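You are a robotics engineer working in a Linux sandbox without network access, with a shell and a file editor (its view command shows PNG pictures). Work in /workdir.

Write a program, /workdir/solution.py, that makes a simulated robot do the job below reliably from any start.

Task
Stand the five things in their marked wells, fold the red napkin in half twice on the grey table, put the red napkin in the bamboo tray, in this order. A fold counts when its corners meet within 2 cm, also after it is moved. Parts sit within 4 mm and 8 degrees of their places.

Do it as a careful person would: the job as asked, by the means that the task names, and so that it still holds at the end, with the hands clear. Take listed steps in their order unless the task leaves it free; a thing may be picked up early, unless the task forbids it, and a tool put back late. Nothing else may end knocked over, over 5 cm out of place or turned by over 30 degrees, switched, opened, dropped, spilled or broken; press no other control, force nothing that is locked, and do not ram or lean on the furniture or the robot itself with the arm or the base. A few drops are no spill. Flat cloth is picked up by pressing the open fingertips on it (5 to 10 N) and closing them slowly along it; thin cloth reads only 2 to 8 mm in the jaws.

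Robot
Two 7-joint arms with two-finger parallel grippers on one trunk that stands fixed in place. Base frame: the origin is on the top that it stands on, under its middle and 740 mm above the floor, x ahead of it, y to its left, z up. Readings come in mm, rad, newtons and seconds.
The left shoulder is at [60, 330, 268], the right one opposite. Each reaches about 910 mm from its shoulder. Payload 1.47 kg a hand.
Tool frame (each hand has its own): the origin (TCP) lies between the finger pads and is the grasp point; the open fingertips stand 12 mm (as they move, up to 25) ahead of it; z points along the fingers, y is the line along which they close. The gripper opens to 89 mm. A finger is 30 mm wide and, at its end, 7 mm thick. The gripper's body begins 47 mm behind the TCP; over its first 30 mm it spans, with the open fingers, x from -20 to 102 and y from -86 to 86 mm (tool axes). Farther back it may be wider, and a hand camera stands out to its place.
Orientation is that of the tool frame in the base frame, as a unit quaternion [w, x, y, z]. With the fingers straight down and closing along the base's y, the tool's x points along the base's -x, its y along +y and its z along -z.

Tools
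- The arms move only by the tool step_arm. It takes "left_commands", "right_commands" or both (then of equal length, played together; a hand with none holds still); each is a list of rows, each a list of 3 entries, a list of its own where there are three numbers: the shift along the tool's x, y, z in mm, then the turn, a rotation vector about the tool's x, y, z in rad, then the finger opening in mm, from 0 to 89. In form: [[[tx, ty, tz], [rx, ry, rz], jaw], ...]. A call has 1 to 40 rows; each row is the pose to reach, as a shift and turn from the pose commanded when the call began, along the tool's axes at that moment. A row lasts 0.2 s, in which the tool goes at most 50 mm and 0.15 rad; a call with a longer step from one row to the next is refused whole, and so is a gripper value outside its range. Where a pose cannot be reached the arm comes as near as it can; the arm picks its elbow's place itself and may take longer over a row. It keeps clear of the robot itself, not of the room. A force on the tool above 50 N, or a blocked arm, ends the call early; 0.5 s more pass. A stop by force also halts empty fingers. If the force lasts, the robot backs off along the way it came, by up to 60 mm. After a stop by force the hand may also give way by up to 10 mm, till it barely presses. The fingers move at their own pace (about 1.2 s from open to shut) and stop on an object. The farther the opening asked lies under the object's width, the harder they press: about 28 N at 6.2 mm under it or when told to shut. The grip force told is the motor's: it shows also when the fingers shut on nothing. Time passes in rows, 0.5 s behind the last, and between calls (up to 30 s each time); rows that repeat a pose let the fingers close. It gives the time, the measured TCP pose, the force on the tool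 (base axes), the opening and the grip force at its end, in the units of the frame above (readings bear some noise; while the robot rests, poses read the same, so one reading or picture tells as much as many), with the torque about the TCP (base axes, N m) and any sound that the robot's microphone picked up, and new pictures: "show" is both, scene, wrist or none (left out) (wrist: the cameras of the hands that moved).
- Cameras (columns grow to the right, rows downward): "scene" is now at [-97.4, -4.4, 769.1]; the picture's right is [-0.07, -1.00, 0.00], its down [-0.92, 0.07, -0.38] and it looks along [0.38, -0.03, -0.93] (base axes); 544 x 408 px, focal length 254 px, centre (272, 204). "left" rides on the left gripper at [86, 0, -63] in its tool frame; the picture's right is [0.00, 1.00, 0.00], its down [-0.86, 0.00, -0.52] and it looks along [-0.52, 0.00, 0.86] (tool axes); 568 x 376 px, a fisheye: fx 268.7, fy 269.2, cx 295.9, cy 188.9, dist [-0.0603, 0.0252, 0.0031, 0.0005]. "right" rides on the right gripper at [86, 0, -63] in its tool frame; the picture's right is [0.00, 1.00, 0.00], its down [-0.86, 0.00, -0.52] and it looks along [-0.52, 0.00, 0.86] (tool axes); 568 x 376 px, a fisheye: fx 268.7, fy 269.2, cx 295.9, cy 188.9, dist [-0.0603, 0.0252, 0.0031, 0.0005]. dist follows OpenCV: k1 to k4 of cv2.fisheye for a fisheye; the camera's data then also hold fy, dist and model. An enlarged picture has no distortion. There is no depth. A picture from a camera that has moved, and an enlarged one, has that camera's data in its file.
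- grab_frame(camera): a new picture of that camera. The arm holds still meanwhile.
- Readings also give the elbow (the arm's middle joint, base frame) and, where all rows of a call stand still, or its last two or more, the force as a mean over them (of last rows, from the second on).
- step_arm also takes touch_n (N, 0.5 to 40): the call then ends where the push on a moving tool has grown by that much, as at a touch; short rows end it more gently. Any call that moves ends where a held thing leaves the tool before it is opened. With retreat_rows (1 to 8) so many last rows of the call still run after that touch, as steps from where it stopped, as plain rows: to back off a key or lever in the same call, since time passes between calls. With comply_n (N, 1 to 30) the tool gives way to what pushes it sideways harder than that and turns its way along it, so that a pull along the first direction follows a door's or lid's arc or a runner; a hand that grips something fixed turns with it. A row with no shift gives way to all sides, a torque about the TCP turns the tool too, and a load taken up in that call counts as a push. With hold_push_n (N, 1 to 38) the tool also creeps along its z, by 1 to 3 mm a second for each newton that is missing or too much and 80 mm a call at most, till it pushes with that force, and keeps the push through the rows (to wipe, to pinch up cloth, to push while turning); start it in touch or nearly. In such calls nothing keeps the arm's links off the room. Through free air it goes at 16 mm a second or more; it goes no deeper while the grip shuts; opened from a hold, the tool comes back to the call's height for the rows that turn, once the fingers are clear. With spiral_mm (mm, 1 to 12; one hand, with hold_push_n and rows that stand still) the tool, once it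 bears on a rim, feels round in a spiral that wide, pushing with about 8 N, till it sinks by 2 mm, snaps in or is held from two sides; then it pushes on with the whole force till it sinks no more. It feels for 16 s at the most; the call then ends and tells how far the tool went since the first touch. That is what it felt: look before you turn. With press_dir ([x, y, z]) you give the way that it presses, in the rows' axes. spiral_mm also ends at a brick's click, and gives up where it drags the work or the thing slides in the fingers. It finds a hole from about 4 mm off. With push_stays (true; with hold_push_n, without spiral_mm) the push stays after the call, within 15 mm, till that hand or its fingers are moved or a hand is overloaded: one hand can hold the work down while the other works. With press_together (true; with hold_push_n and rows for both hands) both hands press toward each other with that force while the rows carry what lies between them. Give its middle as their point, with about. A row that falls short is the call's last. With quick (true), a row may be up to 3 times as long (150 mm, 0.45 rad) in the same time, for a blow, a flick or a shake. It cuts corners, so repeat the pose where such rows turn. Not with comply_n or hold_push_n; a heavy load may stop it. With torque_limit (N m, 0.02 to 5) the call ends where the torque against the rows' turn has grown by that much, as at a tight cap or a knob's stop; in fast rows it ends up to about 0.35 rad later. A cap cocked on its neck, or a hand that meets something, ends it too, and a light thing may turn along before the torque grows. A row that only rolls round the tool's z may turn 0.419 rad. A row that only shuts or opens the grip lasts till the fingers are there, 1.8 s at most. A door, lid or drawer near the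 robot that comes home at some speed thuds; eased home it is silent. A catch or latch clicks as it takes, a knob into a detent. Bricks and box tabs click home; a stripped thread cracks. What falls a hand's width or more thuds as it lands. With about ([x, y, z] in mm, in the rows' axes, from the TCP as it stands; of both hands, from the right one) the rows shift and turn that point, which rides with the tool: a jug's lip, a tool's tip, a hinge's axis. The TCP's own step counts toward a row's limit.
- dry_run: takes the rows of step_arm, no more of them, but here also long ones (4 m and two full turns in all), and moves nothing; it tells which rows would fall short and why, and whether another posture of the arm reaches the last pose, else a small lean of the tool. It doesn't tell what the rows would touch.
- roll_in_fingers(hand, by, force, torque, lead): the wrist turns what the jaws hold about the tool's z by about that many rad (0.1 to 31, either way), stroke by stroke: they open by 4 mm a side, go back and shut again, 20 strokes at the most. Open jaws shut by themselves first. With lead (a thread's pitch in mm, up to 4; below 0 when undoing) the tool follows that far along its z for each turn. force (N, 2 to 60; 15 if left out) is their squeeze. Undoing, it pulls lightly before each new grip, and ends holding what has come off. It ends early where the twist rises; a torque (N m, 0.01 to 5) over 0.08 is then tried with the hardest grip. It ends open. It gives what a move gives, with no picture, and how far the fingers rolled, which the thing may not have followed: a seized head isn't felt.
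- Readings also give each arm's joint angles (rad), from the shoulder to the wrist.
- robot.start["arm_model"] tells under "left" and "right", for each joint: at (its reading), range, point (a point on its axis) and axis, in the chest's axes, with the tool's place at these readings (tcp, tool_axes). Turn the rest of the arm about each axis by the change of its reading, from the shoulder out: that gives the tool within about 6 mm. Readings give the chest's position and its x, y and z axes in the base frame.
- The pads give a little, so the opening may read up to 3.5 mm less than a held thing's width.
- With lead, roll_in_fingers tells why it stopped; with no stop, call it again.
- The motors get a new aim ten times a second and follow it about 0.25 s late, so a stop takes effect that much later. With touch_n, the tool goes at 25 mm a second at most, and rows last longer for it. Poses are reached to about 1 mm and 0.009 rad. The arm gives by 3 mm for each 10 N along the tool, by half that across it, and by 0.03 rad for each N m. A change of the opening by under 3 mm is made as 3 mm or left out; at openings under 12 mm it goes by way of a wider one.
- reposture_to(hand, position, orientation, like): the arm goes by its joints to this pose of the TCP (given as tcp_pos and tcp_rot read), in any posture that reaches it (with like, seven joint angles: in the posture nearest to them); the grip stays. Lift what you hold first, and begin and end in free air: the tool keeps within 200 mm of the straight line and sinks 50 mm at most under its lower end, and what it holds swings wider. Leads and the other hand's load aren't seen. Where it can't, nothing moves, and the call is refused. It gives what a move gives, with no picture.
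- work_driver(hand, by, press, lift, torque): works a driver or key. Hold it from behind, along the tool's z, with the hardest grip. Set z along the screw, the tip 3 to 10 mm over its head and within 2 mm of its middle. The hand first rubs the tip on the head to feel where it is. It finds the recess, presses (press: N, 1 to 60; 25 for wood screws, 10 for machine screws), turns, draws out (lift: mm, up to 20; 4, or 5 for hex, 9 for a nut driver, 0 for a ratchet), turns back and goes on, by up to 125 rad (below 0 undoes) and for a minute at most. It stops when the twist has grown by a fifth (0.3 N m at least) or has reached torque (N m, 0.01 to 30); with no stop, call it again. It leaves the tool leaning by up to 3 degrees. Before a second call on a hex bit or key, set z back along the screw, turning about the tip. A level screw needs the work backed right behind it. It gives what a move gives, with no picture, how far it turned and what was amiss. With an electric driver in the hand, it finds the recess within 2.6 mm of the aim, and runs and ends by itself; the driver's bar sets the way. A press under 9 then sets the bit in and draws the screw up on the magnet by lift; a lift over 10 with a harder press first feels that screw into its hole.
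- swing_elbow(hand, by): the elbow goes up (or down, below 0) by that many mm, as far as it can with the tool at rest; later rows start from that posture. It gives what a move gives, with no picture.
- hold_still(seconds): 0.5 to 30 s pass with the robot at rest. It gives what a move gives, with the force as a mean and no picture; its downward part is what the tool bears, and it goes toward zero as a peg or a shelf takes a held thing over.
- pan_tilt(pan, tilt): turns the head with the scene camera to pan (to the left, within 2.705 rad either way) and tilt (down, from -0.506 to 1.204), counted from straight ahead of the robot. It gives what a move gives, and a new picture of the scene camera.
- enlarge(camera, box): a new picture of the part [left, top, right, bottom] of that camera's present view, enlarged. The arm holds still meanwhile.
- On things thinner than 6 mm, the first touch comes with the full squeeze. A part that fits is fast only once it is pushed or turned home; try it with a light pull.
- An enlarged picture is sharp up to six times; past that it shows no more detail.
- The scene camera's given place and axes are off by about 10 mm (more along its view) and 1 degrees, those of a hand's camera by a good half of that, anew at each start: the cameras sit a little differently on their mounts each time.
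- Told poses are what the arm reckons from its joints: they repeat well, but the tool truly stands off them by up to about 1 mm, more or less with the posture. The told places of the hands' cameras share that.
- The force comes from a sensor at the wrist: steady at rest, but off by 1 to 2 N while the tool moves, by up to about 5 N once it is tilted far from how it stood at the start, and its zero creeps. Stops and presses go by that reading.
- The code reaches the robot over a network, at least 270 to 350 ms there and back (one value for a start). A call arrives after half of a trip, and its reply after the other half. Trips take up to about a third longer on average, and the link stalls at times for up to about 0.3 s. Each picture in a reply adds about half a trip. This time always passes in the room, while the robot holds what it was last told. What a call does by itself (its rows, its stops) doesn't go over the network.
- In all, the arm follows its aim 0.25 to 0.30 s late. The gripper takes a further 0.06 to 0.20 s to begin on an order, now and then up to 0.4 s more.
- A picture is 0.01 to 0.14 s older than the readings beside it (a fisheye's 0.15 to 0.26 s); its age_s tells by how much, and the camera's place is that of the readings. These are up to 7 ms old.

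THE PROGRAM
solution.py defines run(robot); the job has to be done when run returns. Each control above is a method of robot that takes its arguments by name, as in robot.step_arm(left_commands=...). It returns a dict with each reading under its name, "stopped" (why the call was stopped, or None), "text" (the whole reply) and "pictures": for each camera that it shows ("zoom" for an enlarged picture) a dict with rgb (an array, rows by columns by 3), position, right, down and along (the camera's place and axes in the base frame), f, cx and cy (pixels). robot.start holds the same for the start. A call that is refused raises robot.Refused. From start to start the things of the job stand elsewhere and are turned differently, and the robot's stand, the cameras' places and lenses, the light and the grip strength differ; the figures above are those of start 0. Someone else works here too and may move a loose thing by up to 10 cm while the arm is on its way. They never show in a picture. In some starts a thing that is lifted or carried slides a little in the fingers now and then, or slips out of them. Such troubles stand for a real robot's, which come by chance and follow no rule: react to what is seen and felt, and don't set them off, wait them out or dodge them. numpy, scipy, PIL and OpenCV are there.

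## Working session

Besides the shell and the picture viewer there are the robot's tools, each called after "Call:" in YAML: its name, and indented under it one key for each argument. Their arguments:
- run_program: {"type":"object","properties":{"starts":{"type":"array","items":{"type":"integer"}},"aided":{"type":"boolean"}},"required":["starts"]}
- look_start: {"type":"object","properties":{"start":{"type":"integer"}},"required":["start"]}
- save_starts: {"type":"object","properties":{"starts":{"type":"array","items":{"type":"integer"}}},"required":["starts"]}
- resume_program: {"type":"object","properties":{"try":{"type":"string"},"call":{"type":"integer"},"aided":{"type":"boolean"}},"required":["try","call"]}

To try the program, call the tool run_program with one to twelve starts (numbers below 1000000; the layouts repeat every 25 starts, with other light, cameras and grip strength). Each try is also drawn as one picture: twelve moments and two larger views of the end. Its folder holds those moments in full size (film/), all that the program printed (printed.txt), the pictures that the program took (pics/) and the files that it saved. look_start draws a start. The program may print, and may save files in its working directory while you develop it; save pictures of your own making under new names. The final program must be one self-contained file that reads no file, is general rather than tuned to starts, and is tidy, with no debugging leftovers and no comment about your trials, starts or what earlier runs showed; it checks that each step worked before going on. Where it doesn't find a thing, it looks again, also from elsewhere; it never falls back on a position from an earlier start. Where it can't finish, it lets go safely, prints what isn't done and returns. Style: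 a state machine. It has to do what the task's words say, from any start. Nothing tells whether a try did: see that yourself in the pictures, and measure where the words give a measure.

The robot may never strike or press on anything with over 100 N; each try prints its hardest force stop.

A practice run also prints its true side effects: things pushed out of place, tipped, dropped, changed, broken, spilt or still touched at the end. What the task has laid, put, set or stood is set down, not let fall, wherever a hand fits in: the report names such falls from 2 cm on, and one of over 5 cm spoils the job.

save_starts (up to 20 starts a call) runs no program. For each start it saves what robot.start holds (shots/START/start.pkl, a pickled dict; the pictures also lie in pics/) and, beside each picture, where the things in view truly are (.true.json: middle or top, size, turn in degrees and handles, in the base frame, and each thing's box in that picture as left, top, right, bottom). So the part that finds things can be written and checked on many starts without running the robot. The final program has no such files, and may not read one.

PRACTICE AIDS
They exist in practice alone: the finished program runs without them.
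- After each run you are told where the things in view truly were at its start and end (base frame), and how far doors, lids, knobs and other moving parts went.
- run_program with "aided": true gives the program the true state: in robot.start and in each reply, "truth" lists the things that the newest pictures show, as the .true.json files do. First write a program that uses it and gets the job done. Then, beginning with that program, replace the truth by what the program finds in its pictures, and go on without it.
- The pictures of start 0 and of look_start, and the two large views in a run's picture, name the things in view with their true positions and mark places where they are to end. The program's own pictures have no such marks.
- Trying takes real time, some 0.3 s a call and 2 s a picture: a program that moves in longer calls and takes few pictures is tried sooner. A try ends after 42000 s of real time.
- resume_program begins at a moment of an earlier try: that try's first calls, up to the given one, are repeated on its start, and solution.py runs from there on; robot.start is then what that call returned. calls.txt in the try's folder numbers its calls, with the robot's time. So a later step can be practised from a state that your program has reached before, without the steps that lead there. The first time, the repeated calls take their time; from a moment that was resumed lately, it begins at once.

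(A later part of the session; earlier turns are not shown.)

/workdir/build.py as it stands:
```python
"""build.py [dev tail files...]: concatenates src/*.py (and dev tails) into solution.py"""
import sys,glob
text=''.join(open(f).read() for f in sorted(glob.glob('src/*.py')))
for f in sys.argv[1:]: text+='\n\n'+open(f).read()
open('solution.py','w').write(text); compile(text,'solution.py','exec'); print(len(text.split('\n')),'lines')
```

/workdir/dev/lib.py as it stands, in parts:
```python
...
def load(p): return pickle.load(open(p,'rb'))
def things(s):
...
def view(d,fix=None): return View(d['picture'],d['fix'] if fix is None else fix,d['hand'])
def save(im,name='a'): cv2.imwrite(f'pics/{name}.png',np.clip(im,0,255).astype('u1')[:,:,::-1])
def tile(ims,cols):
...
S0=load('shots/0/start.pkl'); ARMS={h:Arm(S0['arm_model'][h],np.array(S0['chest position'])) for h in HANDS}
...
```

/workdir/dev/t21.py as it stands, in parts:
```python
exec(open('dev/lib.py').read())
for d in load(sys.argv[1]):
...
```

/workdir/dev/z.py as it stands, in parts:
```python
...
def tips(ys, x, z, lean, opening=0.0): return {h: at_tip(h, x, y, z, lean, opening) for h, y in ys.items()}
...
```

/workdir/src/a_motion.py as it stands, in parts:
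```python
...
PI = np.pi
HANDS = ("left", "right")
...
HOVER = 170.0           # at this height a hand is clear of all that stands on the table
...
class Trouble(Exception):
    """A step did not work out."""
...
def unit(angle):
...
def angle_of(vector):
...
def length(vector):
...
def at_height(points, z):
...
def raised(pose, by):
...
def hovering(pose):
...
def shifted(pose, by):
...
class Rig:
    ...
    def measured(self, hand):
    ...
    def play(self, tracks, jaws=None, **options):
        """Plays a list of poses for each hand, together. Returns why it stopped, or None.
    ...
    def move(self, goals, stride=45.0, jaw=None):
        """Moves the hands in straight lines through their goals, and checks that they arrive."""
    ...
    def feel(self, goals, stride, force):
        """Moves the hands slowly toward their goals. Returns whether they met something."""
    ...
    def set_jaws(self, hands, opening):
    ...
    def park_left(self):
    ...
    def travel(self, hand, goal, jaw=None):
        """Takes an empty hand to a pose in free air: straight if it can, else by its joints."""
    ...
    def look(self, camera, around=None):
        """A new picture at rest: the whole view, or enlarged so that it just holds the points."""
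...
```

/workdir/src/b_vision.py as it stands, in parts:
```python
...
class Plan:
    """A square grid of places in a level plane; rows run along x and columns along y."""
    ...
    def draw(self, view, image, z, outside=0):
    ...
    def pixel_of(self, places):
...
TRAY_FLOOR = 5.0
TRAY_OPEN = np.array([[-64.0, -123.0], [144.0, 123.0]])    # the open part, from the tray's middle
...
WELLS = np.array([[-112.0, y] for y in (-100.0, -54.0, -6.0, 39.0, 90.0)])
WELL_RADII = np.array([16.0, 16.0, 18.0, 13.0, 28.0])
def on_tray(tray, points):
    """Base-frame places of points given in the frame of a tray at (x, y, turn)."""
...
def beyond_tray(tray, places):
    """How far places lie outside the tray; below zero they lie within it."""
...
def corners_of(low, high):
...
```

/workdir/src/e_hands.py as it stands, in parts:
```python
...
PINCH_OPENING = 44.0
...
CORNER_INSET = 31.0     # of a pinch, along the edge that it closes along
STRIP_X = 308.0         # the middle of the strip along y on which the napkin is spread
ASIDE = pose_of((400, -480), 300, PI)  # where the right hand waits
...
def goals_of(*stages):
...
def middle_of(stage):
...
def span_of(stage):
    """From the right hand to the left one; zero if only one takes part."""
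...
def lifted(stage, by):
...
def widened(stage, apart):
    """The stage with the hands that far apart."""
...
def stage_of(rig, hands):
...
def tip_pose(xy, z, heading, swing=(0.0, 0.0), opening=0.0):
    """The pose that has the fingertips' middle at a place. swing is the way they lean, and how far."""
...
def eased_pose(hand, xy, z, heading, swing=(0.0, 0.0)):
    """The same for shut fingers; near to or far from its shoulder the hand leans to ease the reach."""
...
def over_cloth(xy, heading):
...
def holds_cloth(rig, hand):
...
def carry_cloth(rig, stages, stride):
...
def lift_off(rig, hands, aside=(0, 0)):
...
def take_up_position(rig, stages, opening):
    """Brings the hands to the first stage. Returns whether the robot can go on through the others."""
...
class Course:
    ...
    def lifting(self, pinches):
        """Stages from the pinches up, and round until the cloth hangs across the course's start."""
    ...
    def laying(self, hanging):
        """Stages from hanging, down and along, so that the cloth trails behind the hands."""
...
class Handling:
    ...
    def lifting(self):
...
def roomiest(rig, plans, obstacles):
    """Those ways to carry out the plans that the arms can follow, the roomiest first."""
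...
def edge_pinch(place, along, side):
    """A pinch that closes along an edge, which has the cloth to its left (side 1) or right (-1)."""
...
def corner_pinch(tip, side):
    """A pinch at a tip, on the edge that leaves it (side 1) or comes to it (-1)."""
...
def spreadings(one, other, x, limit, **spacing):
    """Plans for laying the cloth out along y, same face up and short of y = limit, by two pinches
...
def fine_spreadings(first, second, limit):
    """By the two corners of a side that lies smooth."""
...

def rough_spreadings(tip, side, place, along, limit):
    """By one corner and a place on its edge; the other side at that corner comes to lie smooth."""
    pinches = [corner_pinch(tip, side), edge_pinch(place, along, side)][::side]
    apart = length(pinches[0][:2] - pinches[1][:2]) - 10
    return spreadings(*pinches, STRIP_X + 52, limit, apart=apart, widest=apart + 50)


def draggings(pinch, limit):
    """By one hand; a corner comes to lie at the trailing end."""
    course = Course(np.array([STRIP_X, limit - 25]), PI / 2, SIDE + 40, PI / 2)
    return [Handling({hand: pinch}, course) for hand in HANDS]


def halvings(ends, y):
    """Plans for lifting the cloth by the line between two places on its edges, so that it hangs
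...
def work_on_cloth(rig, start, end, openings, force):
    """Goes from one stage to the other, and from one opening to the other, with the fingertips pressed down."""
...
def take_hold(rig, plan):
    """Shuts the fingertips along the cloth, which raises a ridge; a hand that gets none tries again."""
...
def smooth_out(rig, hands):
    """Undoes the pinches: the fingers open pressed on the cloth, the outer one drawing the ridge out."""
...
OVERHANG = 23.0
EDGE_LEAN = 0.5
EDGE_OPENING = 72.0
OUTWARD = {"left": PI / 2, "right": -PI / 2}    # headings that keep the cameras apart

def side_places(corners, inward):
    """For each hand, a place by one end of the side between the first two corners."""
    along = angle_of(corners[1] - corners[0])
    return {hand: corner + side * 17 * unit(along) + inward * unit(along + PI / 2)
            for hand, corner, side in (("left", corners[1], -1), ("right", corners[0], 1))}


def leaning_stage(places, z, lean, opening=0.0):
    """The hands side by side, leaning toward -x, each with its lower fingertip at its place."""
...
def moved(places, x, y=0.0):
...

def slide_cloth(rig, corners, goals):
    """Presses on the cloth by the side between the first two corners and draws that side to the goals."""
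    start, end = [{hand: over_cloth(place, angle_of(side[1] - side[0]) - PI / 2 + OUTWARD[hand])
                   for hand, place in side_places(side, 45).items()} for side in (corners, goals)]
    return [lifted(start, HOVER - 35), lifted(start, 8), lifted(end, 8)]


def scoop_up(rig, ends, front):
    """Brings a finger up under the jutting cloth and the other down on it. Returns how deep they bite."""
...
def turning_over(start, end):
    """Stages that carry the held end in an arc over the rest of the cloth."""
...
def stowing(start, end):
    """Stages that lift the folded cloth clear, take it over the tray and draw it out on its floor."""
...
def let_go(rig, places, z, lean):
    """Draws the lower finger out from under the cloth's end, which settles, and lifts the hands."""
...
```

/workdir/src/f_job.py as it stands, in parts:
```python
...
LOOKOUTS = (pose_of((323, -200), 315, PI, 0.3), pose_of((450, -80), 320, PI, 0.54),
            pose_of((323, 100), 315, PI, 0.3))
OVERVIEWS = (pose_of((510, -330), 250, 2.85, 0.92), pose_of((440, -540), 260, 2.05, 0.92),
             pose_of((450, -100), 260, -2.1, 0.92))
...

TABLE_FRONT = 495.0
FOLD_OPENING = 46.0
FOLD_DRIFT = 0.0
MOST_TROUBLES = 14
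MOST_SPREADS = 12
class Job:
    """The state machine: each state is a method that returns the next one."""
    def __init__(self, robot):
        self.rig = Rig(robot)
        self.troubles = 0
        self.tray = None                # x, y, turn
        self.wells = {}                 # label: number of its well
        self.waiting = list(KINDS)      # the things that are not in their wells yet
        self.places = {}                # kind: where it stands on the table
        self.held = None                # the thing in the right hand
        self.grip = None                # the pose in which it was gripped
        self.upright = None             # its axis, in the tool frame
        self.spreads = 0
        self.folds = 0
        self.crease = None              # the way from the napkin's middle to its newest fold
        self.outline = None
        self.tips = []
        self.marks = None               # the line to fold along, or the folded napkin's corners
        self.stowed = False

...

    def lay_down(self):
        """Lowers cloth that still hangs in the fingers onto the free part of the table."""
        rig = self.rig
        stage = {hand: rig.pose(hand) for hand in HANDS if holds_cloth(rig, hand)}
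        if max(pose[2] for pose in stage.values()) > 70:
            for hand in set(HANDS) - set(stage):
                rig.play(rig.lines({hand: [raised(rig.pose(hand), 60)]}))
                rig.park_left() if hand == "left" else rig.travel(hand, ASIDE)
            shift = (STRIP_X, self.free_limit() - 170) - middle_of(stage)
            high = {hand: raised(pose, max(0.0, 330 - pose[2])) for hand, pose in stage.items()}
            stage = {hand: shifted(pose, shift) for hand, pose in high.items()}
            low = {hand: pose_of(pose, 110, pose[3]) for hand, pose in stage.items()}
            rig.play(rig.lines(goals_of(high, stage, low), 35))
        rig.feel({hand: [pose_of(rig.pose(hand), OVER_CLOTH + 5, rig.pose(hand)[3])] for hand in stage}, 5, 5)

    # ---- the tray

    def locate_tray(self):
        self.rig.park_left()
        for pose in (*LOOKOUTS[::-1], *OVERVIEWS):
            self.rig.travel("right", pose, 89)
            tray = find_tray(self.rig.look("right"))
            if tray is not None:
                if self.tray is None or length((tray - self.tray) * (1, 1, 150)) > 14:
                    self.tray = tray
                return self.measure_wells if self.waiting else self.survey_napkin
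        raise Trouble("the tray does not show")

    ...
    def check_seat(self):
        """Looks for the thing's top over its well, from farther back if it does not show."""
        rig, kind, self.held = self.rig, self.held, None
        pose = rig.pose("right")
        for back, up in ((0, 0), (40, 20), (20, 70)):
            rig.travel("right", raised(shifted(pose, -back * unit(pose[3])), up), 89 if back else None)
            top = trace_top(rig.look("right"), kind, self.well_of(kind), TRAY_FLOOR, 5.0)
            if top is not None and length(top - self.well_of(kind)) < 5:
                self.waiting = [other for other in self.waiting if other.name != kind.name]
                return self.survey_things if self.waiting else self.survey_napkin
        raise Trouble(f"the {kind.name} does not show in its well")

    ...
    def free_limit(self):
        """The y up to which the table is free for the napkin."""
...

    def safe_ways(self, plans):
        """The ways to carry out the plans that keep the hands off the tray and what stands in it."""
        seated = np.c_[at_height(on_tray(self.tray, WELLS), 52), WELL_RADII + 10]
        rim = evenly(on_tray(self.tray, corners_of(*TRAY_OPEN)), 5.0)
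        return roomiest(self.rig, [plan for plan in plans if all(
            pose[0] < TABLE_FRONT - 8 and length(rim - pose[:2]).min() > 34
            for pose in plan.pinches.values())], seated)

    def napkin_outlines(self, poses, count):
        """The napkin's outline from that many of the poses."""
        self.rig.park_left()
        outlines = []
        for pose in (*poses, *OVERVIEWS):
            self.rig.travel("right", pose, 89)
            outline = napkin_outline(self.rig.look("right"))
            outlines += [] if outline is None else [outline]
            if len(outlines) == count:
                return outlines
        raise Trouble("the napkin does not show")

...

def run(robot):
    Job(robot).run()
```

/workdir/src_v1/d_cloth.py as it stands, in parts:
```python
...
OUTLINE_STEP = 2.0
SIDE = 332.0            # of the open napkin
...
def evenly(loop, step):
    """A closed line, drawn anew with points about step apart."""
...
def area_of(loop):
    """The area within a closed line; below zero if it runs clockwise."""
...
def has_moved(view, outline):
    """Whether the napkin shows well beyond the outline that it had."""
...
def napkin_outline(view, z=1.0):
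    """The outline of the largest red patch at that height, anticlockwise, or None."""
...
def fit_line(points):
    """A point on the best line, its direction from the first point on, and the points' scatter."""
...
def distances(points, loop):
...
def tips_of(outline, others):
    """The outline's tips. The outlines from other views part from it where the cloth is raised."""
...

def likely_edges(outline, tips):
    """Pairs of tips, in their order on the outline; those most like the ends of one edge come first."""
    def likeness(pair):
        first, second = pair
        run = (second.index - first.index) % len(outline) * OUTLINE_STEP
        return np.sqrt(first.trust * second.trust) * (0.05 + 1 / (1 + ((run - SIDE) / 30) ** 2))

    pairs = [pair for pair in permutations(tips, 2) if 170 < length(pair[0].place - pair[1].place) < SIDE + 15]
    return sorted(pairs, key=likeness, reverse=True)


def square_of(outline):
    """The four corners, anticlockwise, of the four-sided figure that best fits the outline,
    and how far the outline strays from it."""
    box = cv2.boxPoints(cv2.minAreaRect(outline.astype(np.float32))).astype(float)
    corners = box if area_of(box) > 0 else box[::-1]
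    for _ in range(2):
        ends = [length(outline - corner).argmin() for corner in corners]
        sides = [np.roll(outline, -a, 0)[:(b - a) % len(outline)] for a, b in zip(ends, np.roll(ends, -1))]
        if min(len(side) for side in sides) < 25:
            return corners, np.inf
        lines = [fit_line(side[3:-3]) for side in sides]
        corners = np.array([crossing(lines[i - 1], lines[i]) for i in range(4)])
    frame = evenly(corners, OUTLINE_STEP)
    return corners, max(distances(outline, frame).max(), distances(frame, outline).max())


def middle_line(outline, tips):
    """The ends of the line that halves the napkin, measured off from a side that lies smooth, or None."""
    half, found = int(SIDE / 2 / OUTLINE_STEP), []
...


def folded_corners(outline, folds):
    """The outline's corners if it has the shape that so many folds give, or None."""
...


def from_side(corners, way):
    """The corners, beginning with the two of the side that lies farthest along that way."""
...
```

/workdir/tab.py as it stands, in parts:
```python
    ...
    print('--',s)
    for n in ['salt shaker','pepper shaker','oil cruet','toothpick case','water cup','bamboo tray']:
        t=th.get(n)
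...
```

```bash
cd /workdir; python3 - <<'EOF'
s=open('src/d_cloth.py').read()
a=s.index("def likely_edges"); b=s.index("def square_of")
s=s[:a]+'''def stretch(outline, first, second):
    """The part of the outline from one tip on to another."""
    return np.roll(outline, -first.index, 0)[:(second.index - first.index) % len(outline)]


def likely_edges(outline, tips):
    """Pairs of tips, in their order on the outline; those most like the ends of one edge come first."""
    def likeness(pair):
        run = len(stretch(outline, *pair)) * OUTLINE_STEP
        return np.sqrt(pair[0].trust * pair[1].trust) * (0.05 + 1 / (1 + ((run - SIDE) / 30) ** 2))

    pairs = [pair for pair in permutations(tips, 2) if 170 < length(pair[0].place - pair[1].place) < SIDE + 15]
    return sorted(pairs, key=likeness, reverse=True)


def is_smooth_side(outline, first, second):
    """Whether a whole side of the napkin lies straight between two sharp corners."""
    return (min(first.trust, second.trust) > 0.25 and abs(length(second.place - first.place) - SIDE) < 14
            and fit_line(stretch(outline, first, second))[2] < 4)


'''+s[b:]
a=s.index("def middle_line"); b=s.index("def folded_corners")
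s=s[:a]+'''def lies_open(outline):
    """Whether the outline is the whole napkin's, with no corner turned in."""
    corners, stray = square_of(outline)
    sides = length(corners - np.roll(corners, 1, 0))
    return stray < 12 and distances(corners, outline).max() < 8 and np.abs(sides - SIDE + 5).max() < 17


def middle_lines(outline, tips):
    """The ends of the lines that halve the napkin, measured off from sides that lie smooth; the surest first."""
    half, found = int(SIDE / 2 / OUTLINE_STEP), []
    for first, second in permutations(tips, 2):
        if not is_smooth_side(outline, first, second):
            continue
        sides = (np.roll(outline[::-1], first.index, 0)[:half + 15], np.roll(outline, -second.index, 0)[:half + 15])
        lines = [fit_line(points[3:-3]) for points in (stretch(outline, first, second), *sides)]
        flaws = np.array([(length(second.place - first.place) - SIDE) / 12,
                          *[line[2] / 3 for line in lines], *[lines[0][1] @ line[1] / 0.12 for line in lines[1:]],
                          *[0.25 / tip.trust for tip in (first, second)]])
        ends = [side[np.abs(length(side - tip.place) - SIDE / 2).argmin()]
                for side, tip in zip(sides, (first, second))]
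        if np.abs(flaws).max() < 1:
            found.append((flaws @ flaws, np.array(ends)))
    return [ends for _, ends in sorted(found, key=lambda entry: entry[0])]


'''+s[b:]
a=s.index("def from_side")
s=s[:a]+'''def front_side(corners):
    """The two corners of the folded napkin's short side that lies farthest ahead."""
    sides = [np.roll(corners, -i, 0)[:2] for i in range(4)]
    return max((side for side in sides if length(side[1] - side[0]) < 0.75 * SIDE), key=lambda side: side[:, 0].sum())
'''
open('src/d_cloth.py','w').write(s)

s=open('src/e_hands.py').read()
a=s.index("def rough_spreadings"); b=s.index("def draggings")
s=s[:a]+'''def rough_spreadings(outline, first, second, inset, limit):
    """By the edge between two tips. Only a sure corner is pinched itself, for a tip that is a fold
    would keep its crease; the other hand stays inset from its tip."""
    edge, steps = stretch(outline, first, second), int(inset / OUTLINE_STEP)
    pinches, run, anchor = [], len(edge) * OUTLINE_STEP - PINCH_OPENING, 0
    for tip, other, side in ((first, second, 1), (second, first, -1)):
        if tip.trust > max(0.45, other.trust):
            pinches.append(corner_pinch(tip, side))
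            run, anchor = run - CORNER_INSET, side
        else:
            place, way, _ = fit_line(edge[::side][steps - 10:steps + 11])
            pinches.append(edge_pinch(place, angle_of(way), side))
            run -= inset
    apart = max(length(pinches[0][:2] - pinches[1][:2]) - 10, min(run - 10, 140))
    plans = spreadings(*pinches, STRIP_X, limit, apart=apart, widest=max(run, apart) + 40)
    for plan, near in zip(plans, (1, -1)):
        plan.course.end[0] -= anchor * near * max(0.0, SIDE / 2 - 30 - run / 2)
    return plans


'''+s[b:]
s=s.replace('''def slide_cloth(rig, corners, goals):
    """Presses on the cloth by the side between the first two corners and draws that side to the goals."""
    start, end = [{hand: over_cloth(place, angle_of(side[1] - side[0]) - PI / 2 + OUTWARD[hand])
                   for hand, place in side_places(side, 45).items()} for side in (corners, goals)]
    return [lifted(start, HOVER - 35), lifted(start, 8), lifted(end, 8)]
''','''def pressing_stage(side):
    """The hands over the cloth by the two ends of a side, where they can slide it."""
    turn = angle_of(side[1] - side[0]) - PI / 2
    return {hand: raised(over_cloth(place, OUTWARD[hand] + turn), 6) for hand, place in side_places(side, 50).items()}
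''')
s=s.replace('''def side_places(corners, inward):
    """For each hand, a place by one end of the side between the first two corners."""
    along = angle_of(corners[1] - corners[0])
    return {hand: corner + side * 17 * unit(along) + inward * unit(along + PI / 2)
            for hand, corner, side in (("left", corners[1], -1), ("right", corners[0], 1))}''','''def side_places(side, inward=0.0):
    """For each hand, a place by one end of a side of the folded cloth, which runs from right to left."""
    along = angle_of(side[1] - side[0])
    return {hand: side.mean(0) + out * unit(along) + inward * unit(along + PI / 2)
            for hand, out in zip(HANDS, (66.5, -66.5))}''')
open('src/e_hands.py','w').write(s)

s=open('src/f_job.py').read()
s=s.replace('''TABLE_FRONT = 495.0
FOLD_OPENING = 46.0
FOLD_DRIFT = 0.0
''','')
s=s.replace('''        self.spreads = 0
        self.folds = 0
        self.crease = None              # the way from the napkin's middle to its newest fold
        self.outline = None
        self.tips = []
        self.marks = None               # the line to fold along, or the folded napkin's corners
''','''        self.front = None               # the x of the table's front edge
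        self.areas = []                 # that the napkin covered before each spreading
        self.folds = 0
        self.slides = 0
        self.outline = None
        self.tips = []
        self.corners = None             # of the folded napkin
''')
s=s.replace("self.survey_things if self.waiting else self.survey_napkin","self.survey_things if self.waiting else self.feel_table_edge")
s=s.replace("self.measure_wells if self.waiting else self.survey_napkin","self.measure_wells if self.waiting else self.feel_table_edge")
a=s.index("    def lay_down"); b=s.index("    # ---- the tray")
s=s[:a]+'''    def lay_down(self):
        """Lowers cloth that still hangs in the fingers onto the free part of the table."""
        rig = self.rig
        stage = stage_of(rig, [hand for hand in HANDS if holds_cloth(rig, hand)])
        for hand in set(HANDS) - set(stage):
            rig.play(rig.lines({hand: [raised(rig.pose(hand), 60)]}))
            rig.park_left() if hand == "left" else rig.travel(hand, ASIDE)
        shift = (STRIP_X, self.free_limit() - 170) - middle_of(stage)
        high = {hand: eased_pose(hand, pose[:2], max(pose[2], 330), pose[3]) for hand, pose in stage.items()}
        over, low = [{hand: eased_pose(hand, pose[:2] + shift + (0, on), z, pose[3]) for hand, pose in stage.items()}
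                     for on, z in ((-60, 330), (90, 80))]
        rig.play(rig.lines(goals_of(high, over, low), 35))
        rig.feel(goals_of(lifted(stage_of(rig, stage), -62)), 5, 5)

'''+s[b:]
a=s.index("    def safe_ways"); b=s.index("def run(robot)")
s=s[:a]+'''    def feel_table_edge(self):
        """Finds the table's front edge with the side of the shut fingers."""
        rig, y = self.rig, self.free_limit() - 300
        for x in () if self.front else (540, 590, 640):
            below = tip_pose((x, y), -10, 0.0)
            rig.travel("right", hovering(below), 0)
            rig.move({"right": [raised(below, 45)]})
            if not rig.feel({"right": [below]}, 5, 3) and rig.feel({"right": [shifted(below, (-110, 0))]}, 4, 2):
                self.front = rig.measured("right")[0][0] - 15
            rig.move({"right": [shifted(raised(rig.pose("right"), 6), (6, 0)), hovering(rig.pose("right"))]})
            if self.front:
                break
        if not self.front:
            raise Trouble("the table's front edge is not to be felt")
        return self.survey_napkin

    def safe_ways(self, plans):
        """The ways to carry out the plans that keep the hands off the tray and what stands in it."""
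        seated = np.c_[at_height(on_tray(self.tray, WELLS), 52), WELL_RADII + 10]
        rim = evenly(on_tray(self.tray, corners_of(*TRAY_OPEN)), 5.0)
        return roomiest(self.rig, [plan for plan in plans if all(
            pose[0] < self.front - 8 and length(rim - pose[:2]).min() > 34
            for pose in plan.pinches.values())], seated)

    def napkin_outlines(self, poses, count, z=1.0):
        """The napkin's outline from that many of the poses."""
        self.rig.park_left()
        outlines = []
        for pose in (*poses, *OVERVIEWS):
            self.rig.travel("right", pose, 89)
            outline = napkin_outline(self.rig.look("right"), z)
            outlines += [] if outline is None else [outline]
            if len(outlines) == count:
                return outlines
        raise Trouble("the napkin does not show")

    def survey_napkin(self):
        """Checks the folds that were made; without any, checks whether the napkin lies open."""
        if self.folds:
            self.outline, = self.napkin_outlines(LOOKOUTS[1:], 1, 2.0 * self.folds)
            self.corners = folded_corners(self.outline, self.folds)
            if self.corners is not None:
                if length(front_side(self.corners) - self.jutting_side()).max() > 4.5 + self.slides:
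                    return self.slide_out
                self.slides = 0
                return self.fold_again if self.folds == 1 else self.stow
            self.folds = 0
        first, self.outline, last = self.napkin_outlines(LOOKOUTS, 3)
        self.tips = tips_of(self.outline, (first, last))
        return self.fold_once if lies_open(self.outline) else self.spread

    def reach_for(self, plans):
        """Brings the hands over the pinches of the first plan that the robot can carry out."""
        for plan in islice(plans, 10):
            if take_up_position(self.rig, plan.stages(), PINCH_OPENING):
                self.check_unmoved(next(reversed(plan.pinches)))
                return plan
        return None

    def check_unmoved(self, hand):
        if has_moved(self.rig.look(hand), self.outline):
            raise Trouble("the napkin is not where it was seen")

    def ways_to_spread(self):
        """By a smooth side, or else by what seems an edge; where that has not helped, with one hand."""
        outline, limit = self.outline, self.free_limit()
        edges = likely_edges(outline, self.tips)
        if len(self.areas) < 2 or self.areas[-1] > min(1.1 * self.areas[-2], 0.6 * SIDE ** 2):
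            for pair in edges:
                if is_smooth_side(outline, *pair):
                    yield from self.safe_ways(fine_spreadings(*pair, limit))[:2]
            for pair, inset in product(edges[:5], (75, 60, 45)):
                yield from self.safe_ways(rough_spreadings(outline, *pair, inset, limit))[:1]
        self.areas[-1] = 0.0
        for tip in sorted(self.tips, key=lambda tip: -tip.trust):
            yield from self.safe_ways(draggings(corner_pinch(tip, 1), limit))[:1]
        yield from self.safe_ways(draggings(over_cloth(outline.mean(0), PI / 2), limit))

    def spread(self):
        """Hangs the napkin from an edge, pulls it taut and lays it out on the table."""
        rig = self.rig
        self.areas.append(area_of(self.outline))
        if len(self.areas) > MOST_SPREADS:
            return None
        plan = self.reach_for(self.ways_to_spread())
        if plan is None:
            raise Trouble("there is no way to take hold of the napkin")
        take_hold(rig, plan)
        stages = plan.lifting()
        carry_cloth(rig, stages, 45)
        slack = plan.widest - plan.apart
        rig.feel(goals_of(widened(stages[-1], length(span_of(stages[-1])) + slack)), 4, 2.5)
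        hanging = widened(stages[-1], length(span_of(stage_of(rig, plan.pinches))) - 5)
        carry_cloth(rig, [hanging], 35)
        carry_cloth(rig, plan.course.laying(hanging), 35)
        smooth_out(rig, plan.pinches)
        lift_off(rig, plan.pinches)
        return self.survey_napkin

    def fold_once(self):
        """Lifts the napkin by its middle line and lays it down doubled, along x."""
        rig, y = self.rig, self.free_limit() - 205
        plan = self.reach_for(way for ends in middle_lines(self.outline, self.tips)
                              for way in self.safe_ways(halvings(ends, y))[:2])
        if plan is None:
            return self.spread
        take_hold(rig, plan)
        stages = plan.lifting()
        carry_cloth(rig, stages, 25)
        carry_cloth(rig, plan.course.laying(stages[-1]), 25)
        rig.set_jaws(HANDS, 26)
        lift_off(rig, HANDS, (0, -26))
        self.folds = 1
        return self.survey_napkin

    def jutting_side(self):
        """Where the folded napkin's front side has to lie to be taken by its faces."""
        side = front_side(self.corners)
        middle, half = np.clip(side[:, 1].mean(), -70, self.free_limit() - 90), length(side[1] - side[0]) / 2
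        return np.array([[self.front + OVERHANG, middle - half], [self.front + OVERHANG, middle + half]])

    def slide_out(self):
        """Presses on the folded napkin and slides it until its end juts over the table's front edge."""
        rig = self.rig
        self.slides += 1
        start, end = pressing_stage(front_side(self.corners)), pressing_stage(self.jutting_side())
        if not take_up_position(rig, [lifted(start, 125), start, end], 30):
            self.folds = 0
            raise Trouble("there is no way to slide the napkin")
        self.check_unmoved("right")
        rig.move(goals_of(lifted(start, 25), start), 35)
        work_on_cloth(rig, start, end, (30, 30), 4)
        lift_off(rig, HANDS)
        return self.survey_napkin

    def take_jutting_end(self):
        """Returns where the fingertips hold the napkin's front end, and how far the cloth reaches into them."""
        ends = side_places(front_side(self.corners))
        stages = [leaning_stage(moved(ends, 16), z, EDGE_LEAN, EDGE_OPENING) for z in (130, -25)]
        if not take_up_position(self.rig, stages, EDGE_OPENING):
            raise Trouble("the hands cannot reach under the napkin")
        self.check_unmoved("right")
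        return scoop_up(self.rig, ends, self.front)

    def fold_again(self):
        """Turns the jutting end over onto the other one."""
        rig, back = self.rig, side_places(front_side(-self.corners) * -1)
        start, bite = self.take_jutting_end()
        end = {hand: back[other] + (bite + 3, 0) for hand, other in zip(HANDS, HANDS[::-1])}
        carry_cloth(rig, turning_over(start, end), 25)
        let_go(rig, end, 16, -0.35)
        self.folds = 2
        return self.survey_napkin

    def stow(self):
        """Takes the folded napkin by its fold and lays it in the tray."""
        rig = self.rig
        start, bite = self.take_jutting_end()
        end = side_places(on_tray(self.tray, np.array([[126 - bite, -108], [126 - bite, 58]])))
        carry_cloth(rig, stowing(start, end), 28)
        let_go(rig, end, TRAY_FLOOR + 15, 0.4)
        return self.check_tray

    def check_tray(self):
        outline, = self.napkin_outlines(LOOKOUTS[::-1], 1, TRAY_FLOOR + 4)
        self.stowed = beyond_tray(self.tray, outline).max() < 5 and folded_corners(outline, 2) is not None
        return None if self.stowed else self.survey_napkin


'''+s[b:]
open('src/f_job.py','w').write(s)
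EOF
cat > dev/t22.py <<'EOF'
# offline: which spread is planned for each surveyed state
exec(open('dev/lib.py').read())
class Fake:
    start=S0; Refused=RuntimeError
ims=[]; P=Plan((110,-330),(530,130),1.6)
for d in load(sys.argv[1]):
    if not eval(sys.argv[2]): continue
    s=int(d['run'].split('start')[1]); job=Job(Fake()); job.front=495.; job.tray=np.array([300.5,things(s)['bamboo tray']['centre'][1] if 'bamboo tray' in things(s) else 270,0.])
    a,o,b=d['outlines']; job.outline=o; job.tips=tips_of(o,(a,b)); job.areas=[area_of(o)]; t0=time.time()
    if lies_open(o): plan=next((w for e in middle_lines(o,job.tips) for w in job.safe_ways(halvings(e,job.free_limit()-205))),None); what='fold'
    else: plan=next(job.ways_to_spread(),None); what='one' if plan and len(plan.pinches)==1 else 'fine' if plan and plan.draw else 'rough'
    v=view(d['view']); im=np.ascontiguousarray(np.clip(P.draw(v,v.rgb,1.0)[::-1,::-1]*1.25,0,255)); px=lambda p:tuple(int(a) for a in (np.array(im.shape[1::-1])-1-P.pixel_of(p[:2])))
    if plan:
        for h,p in plan.pinches.items():
            for sg in (-1,1):
                c=p[:2]+sg*25*unit(p[3]+PI/2); cv2.line(im,px(c-15*unit(p[3])),px(c+15*unit(p[3])),(0,255,255) if h=='left' else (0,0,255),2)
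        print(d['run'][-2:],d['k'],what,'end',plan.course.end,'apart',round(plan.apart),round(plan.widest),f'{time.time()-t0:.1f}s')
    for c in d['true']: cv2.circle(im,px(c),2,(0,255,0),-1)
    cv2.putText(im,f"{d['run'][-2:]} {d['k']} {what}",(2,12),0,0.4,(255,255,0),1); ims.append(im)
save(tile(ims,5))
EOF
python3 dev/t22.py pics/surv041.pkl "d['k']<2 or d['run'][-2:]=='t0' and d['k'] in (4,5,6,7)"
```

```text
t0 0 rough end [269.  75.] apart 159 234 0.2s
t0 1 fold end [308. -83.] apart 298 298 0.4s
t0 4 rough end [308.  75.] apart 171 211 1.3s
t0 5 rough end [ 285. -245.] apart 245 285 0.8s
t0 6 rough end [ 266. -245.] apart 213 253 0.3s
t0 7 rough end [308.  75.] apart 166 206 0.5s
11 0 rough end [262.  31.] apart 148 220 0.4s
11 1 rough end [ 359. -289.] apart 199 239 0.7s
13 0 rough end [ 308. -245.] apart 140 200 0.6s
13 1 rough end [ 343. -245.] apart 219 259 0.3s
14 0 rough end [308.  75.] apart 122 162 0.2s
14 1 rough end [ 272. -245.] apart 220 260 0.4s
19 0 rough end [308.  75.] apart 140 198 0.4s
19 1 rough end [ 270. -245.] apart 223 263 0.3s
t4 0 rough end [308.  75.] apart 140 192 0.2s
t4 1 rough end [308.  75.] apart 150 190 0.4s
t9 0 rough end [251.  75.] apart 146 198 0.3s
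t9 1 fine end [ 308. -245.] apart 218 256 0.3s
```

View /workdir/pics/a.png

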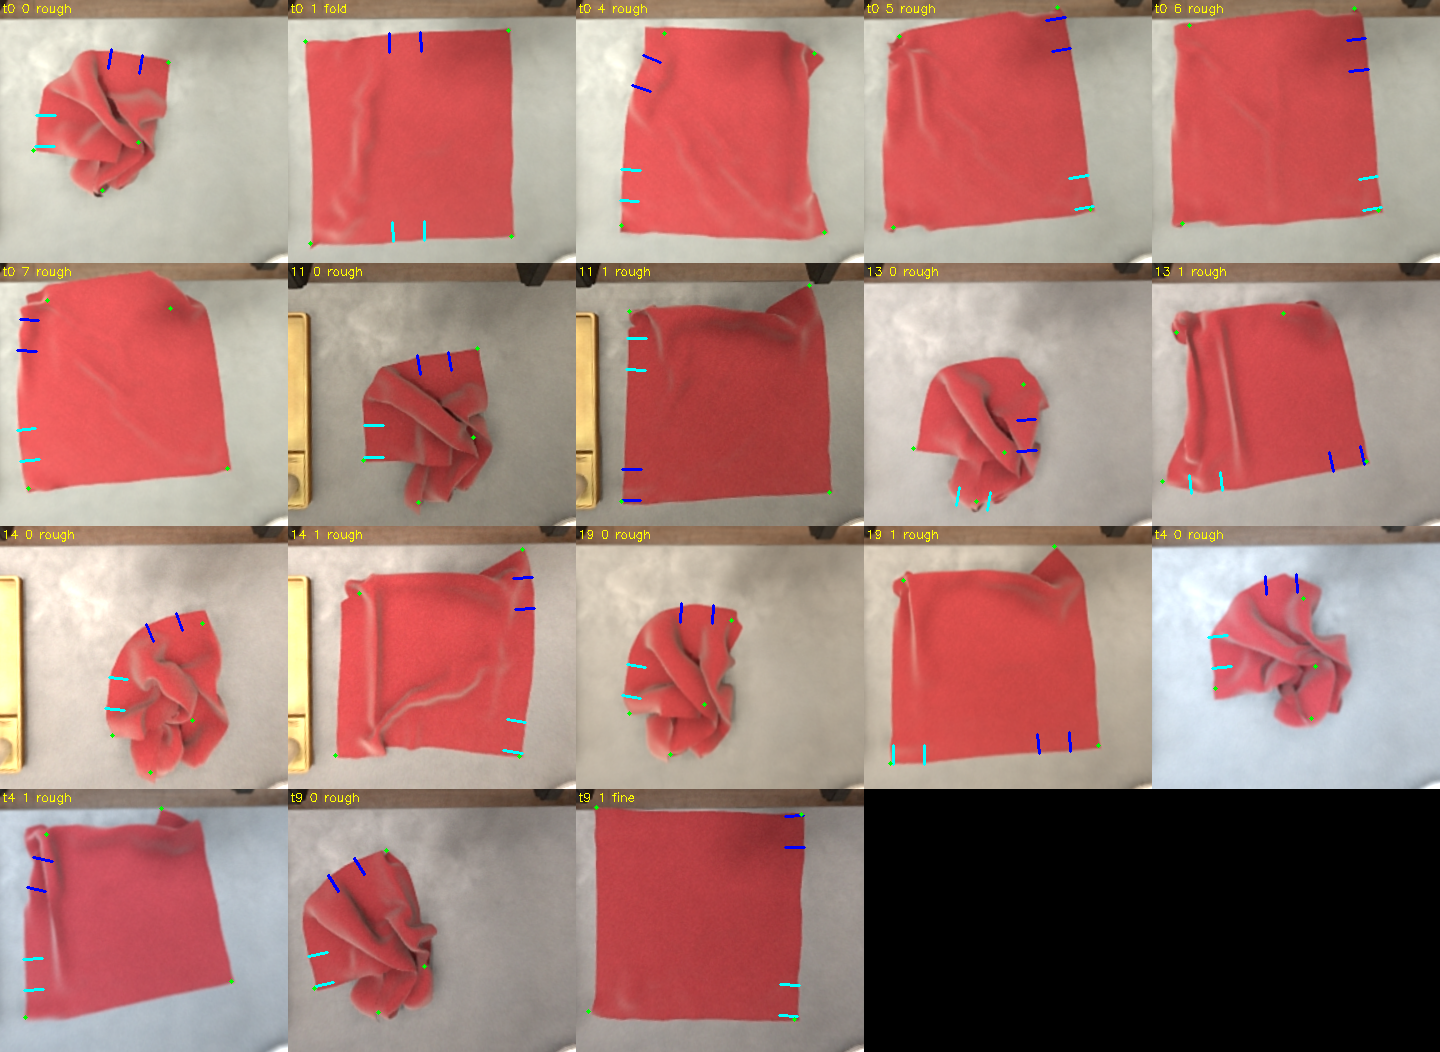

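```bash
cd /workdir && ls && wc -l src/* dev/* && cat build.py && cat src/a_motion.py
```

```text
build.py
dev
pics
runs
shots
solution.py
src
src_v1
start0
tab.py
    406 src/a_motion.py
    226 src/b_vision.py
    146 src/c_things.py
    174 src/d_cloth.py
    330 src/e_hands.py
    412 src/f_job.py
     51 dev/base.py
     21 dev/c1.py
     10 dev/e1.py
     16 dev/e2.py
     35 dev/e3.py
     29 dev/e4.py
     40 dev/e5.py
     30 dev/e6.py
     36 dev/e7.py
      5 dev/fix.py
      1 dev/fixed.py
      9 dev/hands.py
     51 dev/k1.py
     36 dev/k2.py
     53 dev/k3.py
     40 dev/k4.py
     37 dev/kin.py
     23 dev/lib.py
     44 dev/log.py
     11 dev/m.py
     12 dev/mont.py
   1266 dev/outl.pkl
     20 dev/p1.py
     20 dev/pv.py
     13 dev/pv2.py
     45 dev/q.py
      1 dev/queue.txt
      3 dev/show.sh
      0 dev/src_old
      0 dev/src_old2
     22 dev/sum.py
     18 dev/t1.py
     16 dev/t10.py
     21 dev/t11.py
      8 dev/t12.py
      9 dev/t13.py
     16 dev/t14.py
     10 dev/t2.py
     18 dev/t20.py
      5 dev/t21.py
     20 dev/t22.py
     56 dev/t3.py
     16 dev/t4.py
     17 dev/t5.py
     21 dev/t6.py
     12 dev/t7.py
     11 dev/t8.py
     21 dev/t9.py
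     45 dev/trace.py
     17 dev/v1.py
     16 dev/vw.py
      1 dev/whole.py
     32 dev/x.py
    125 dev/y.py
     65 dev/z.py
     12 dev/zv.py
   4282 totalwc: dev/src_old: Is a directory
wc: dev/src_old2: Is a directory
```

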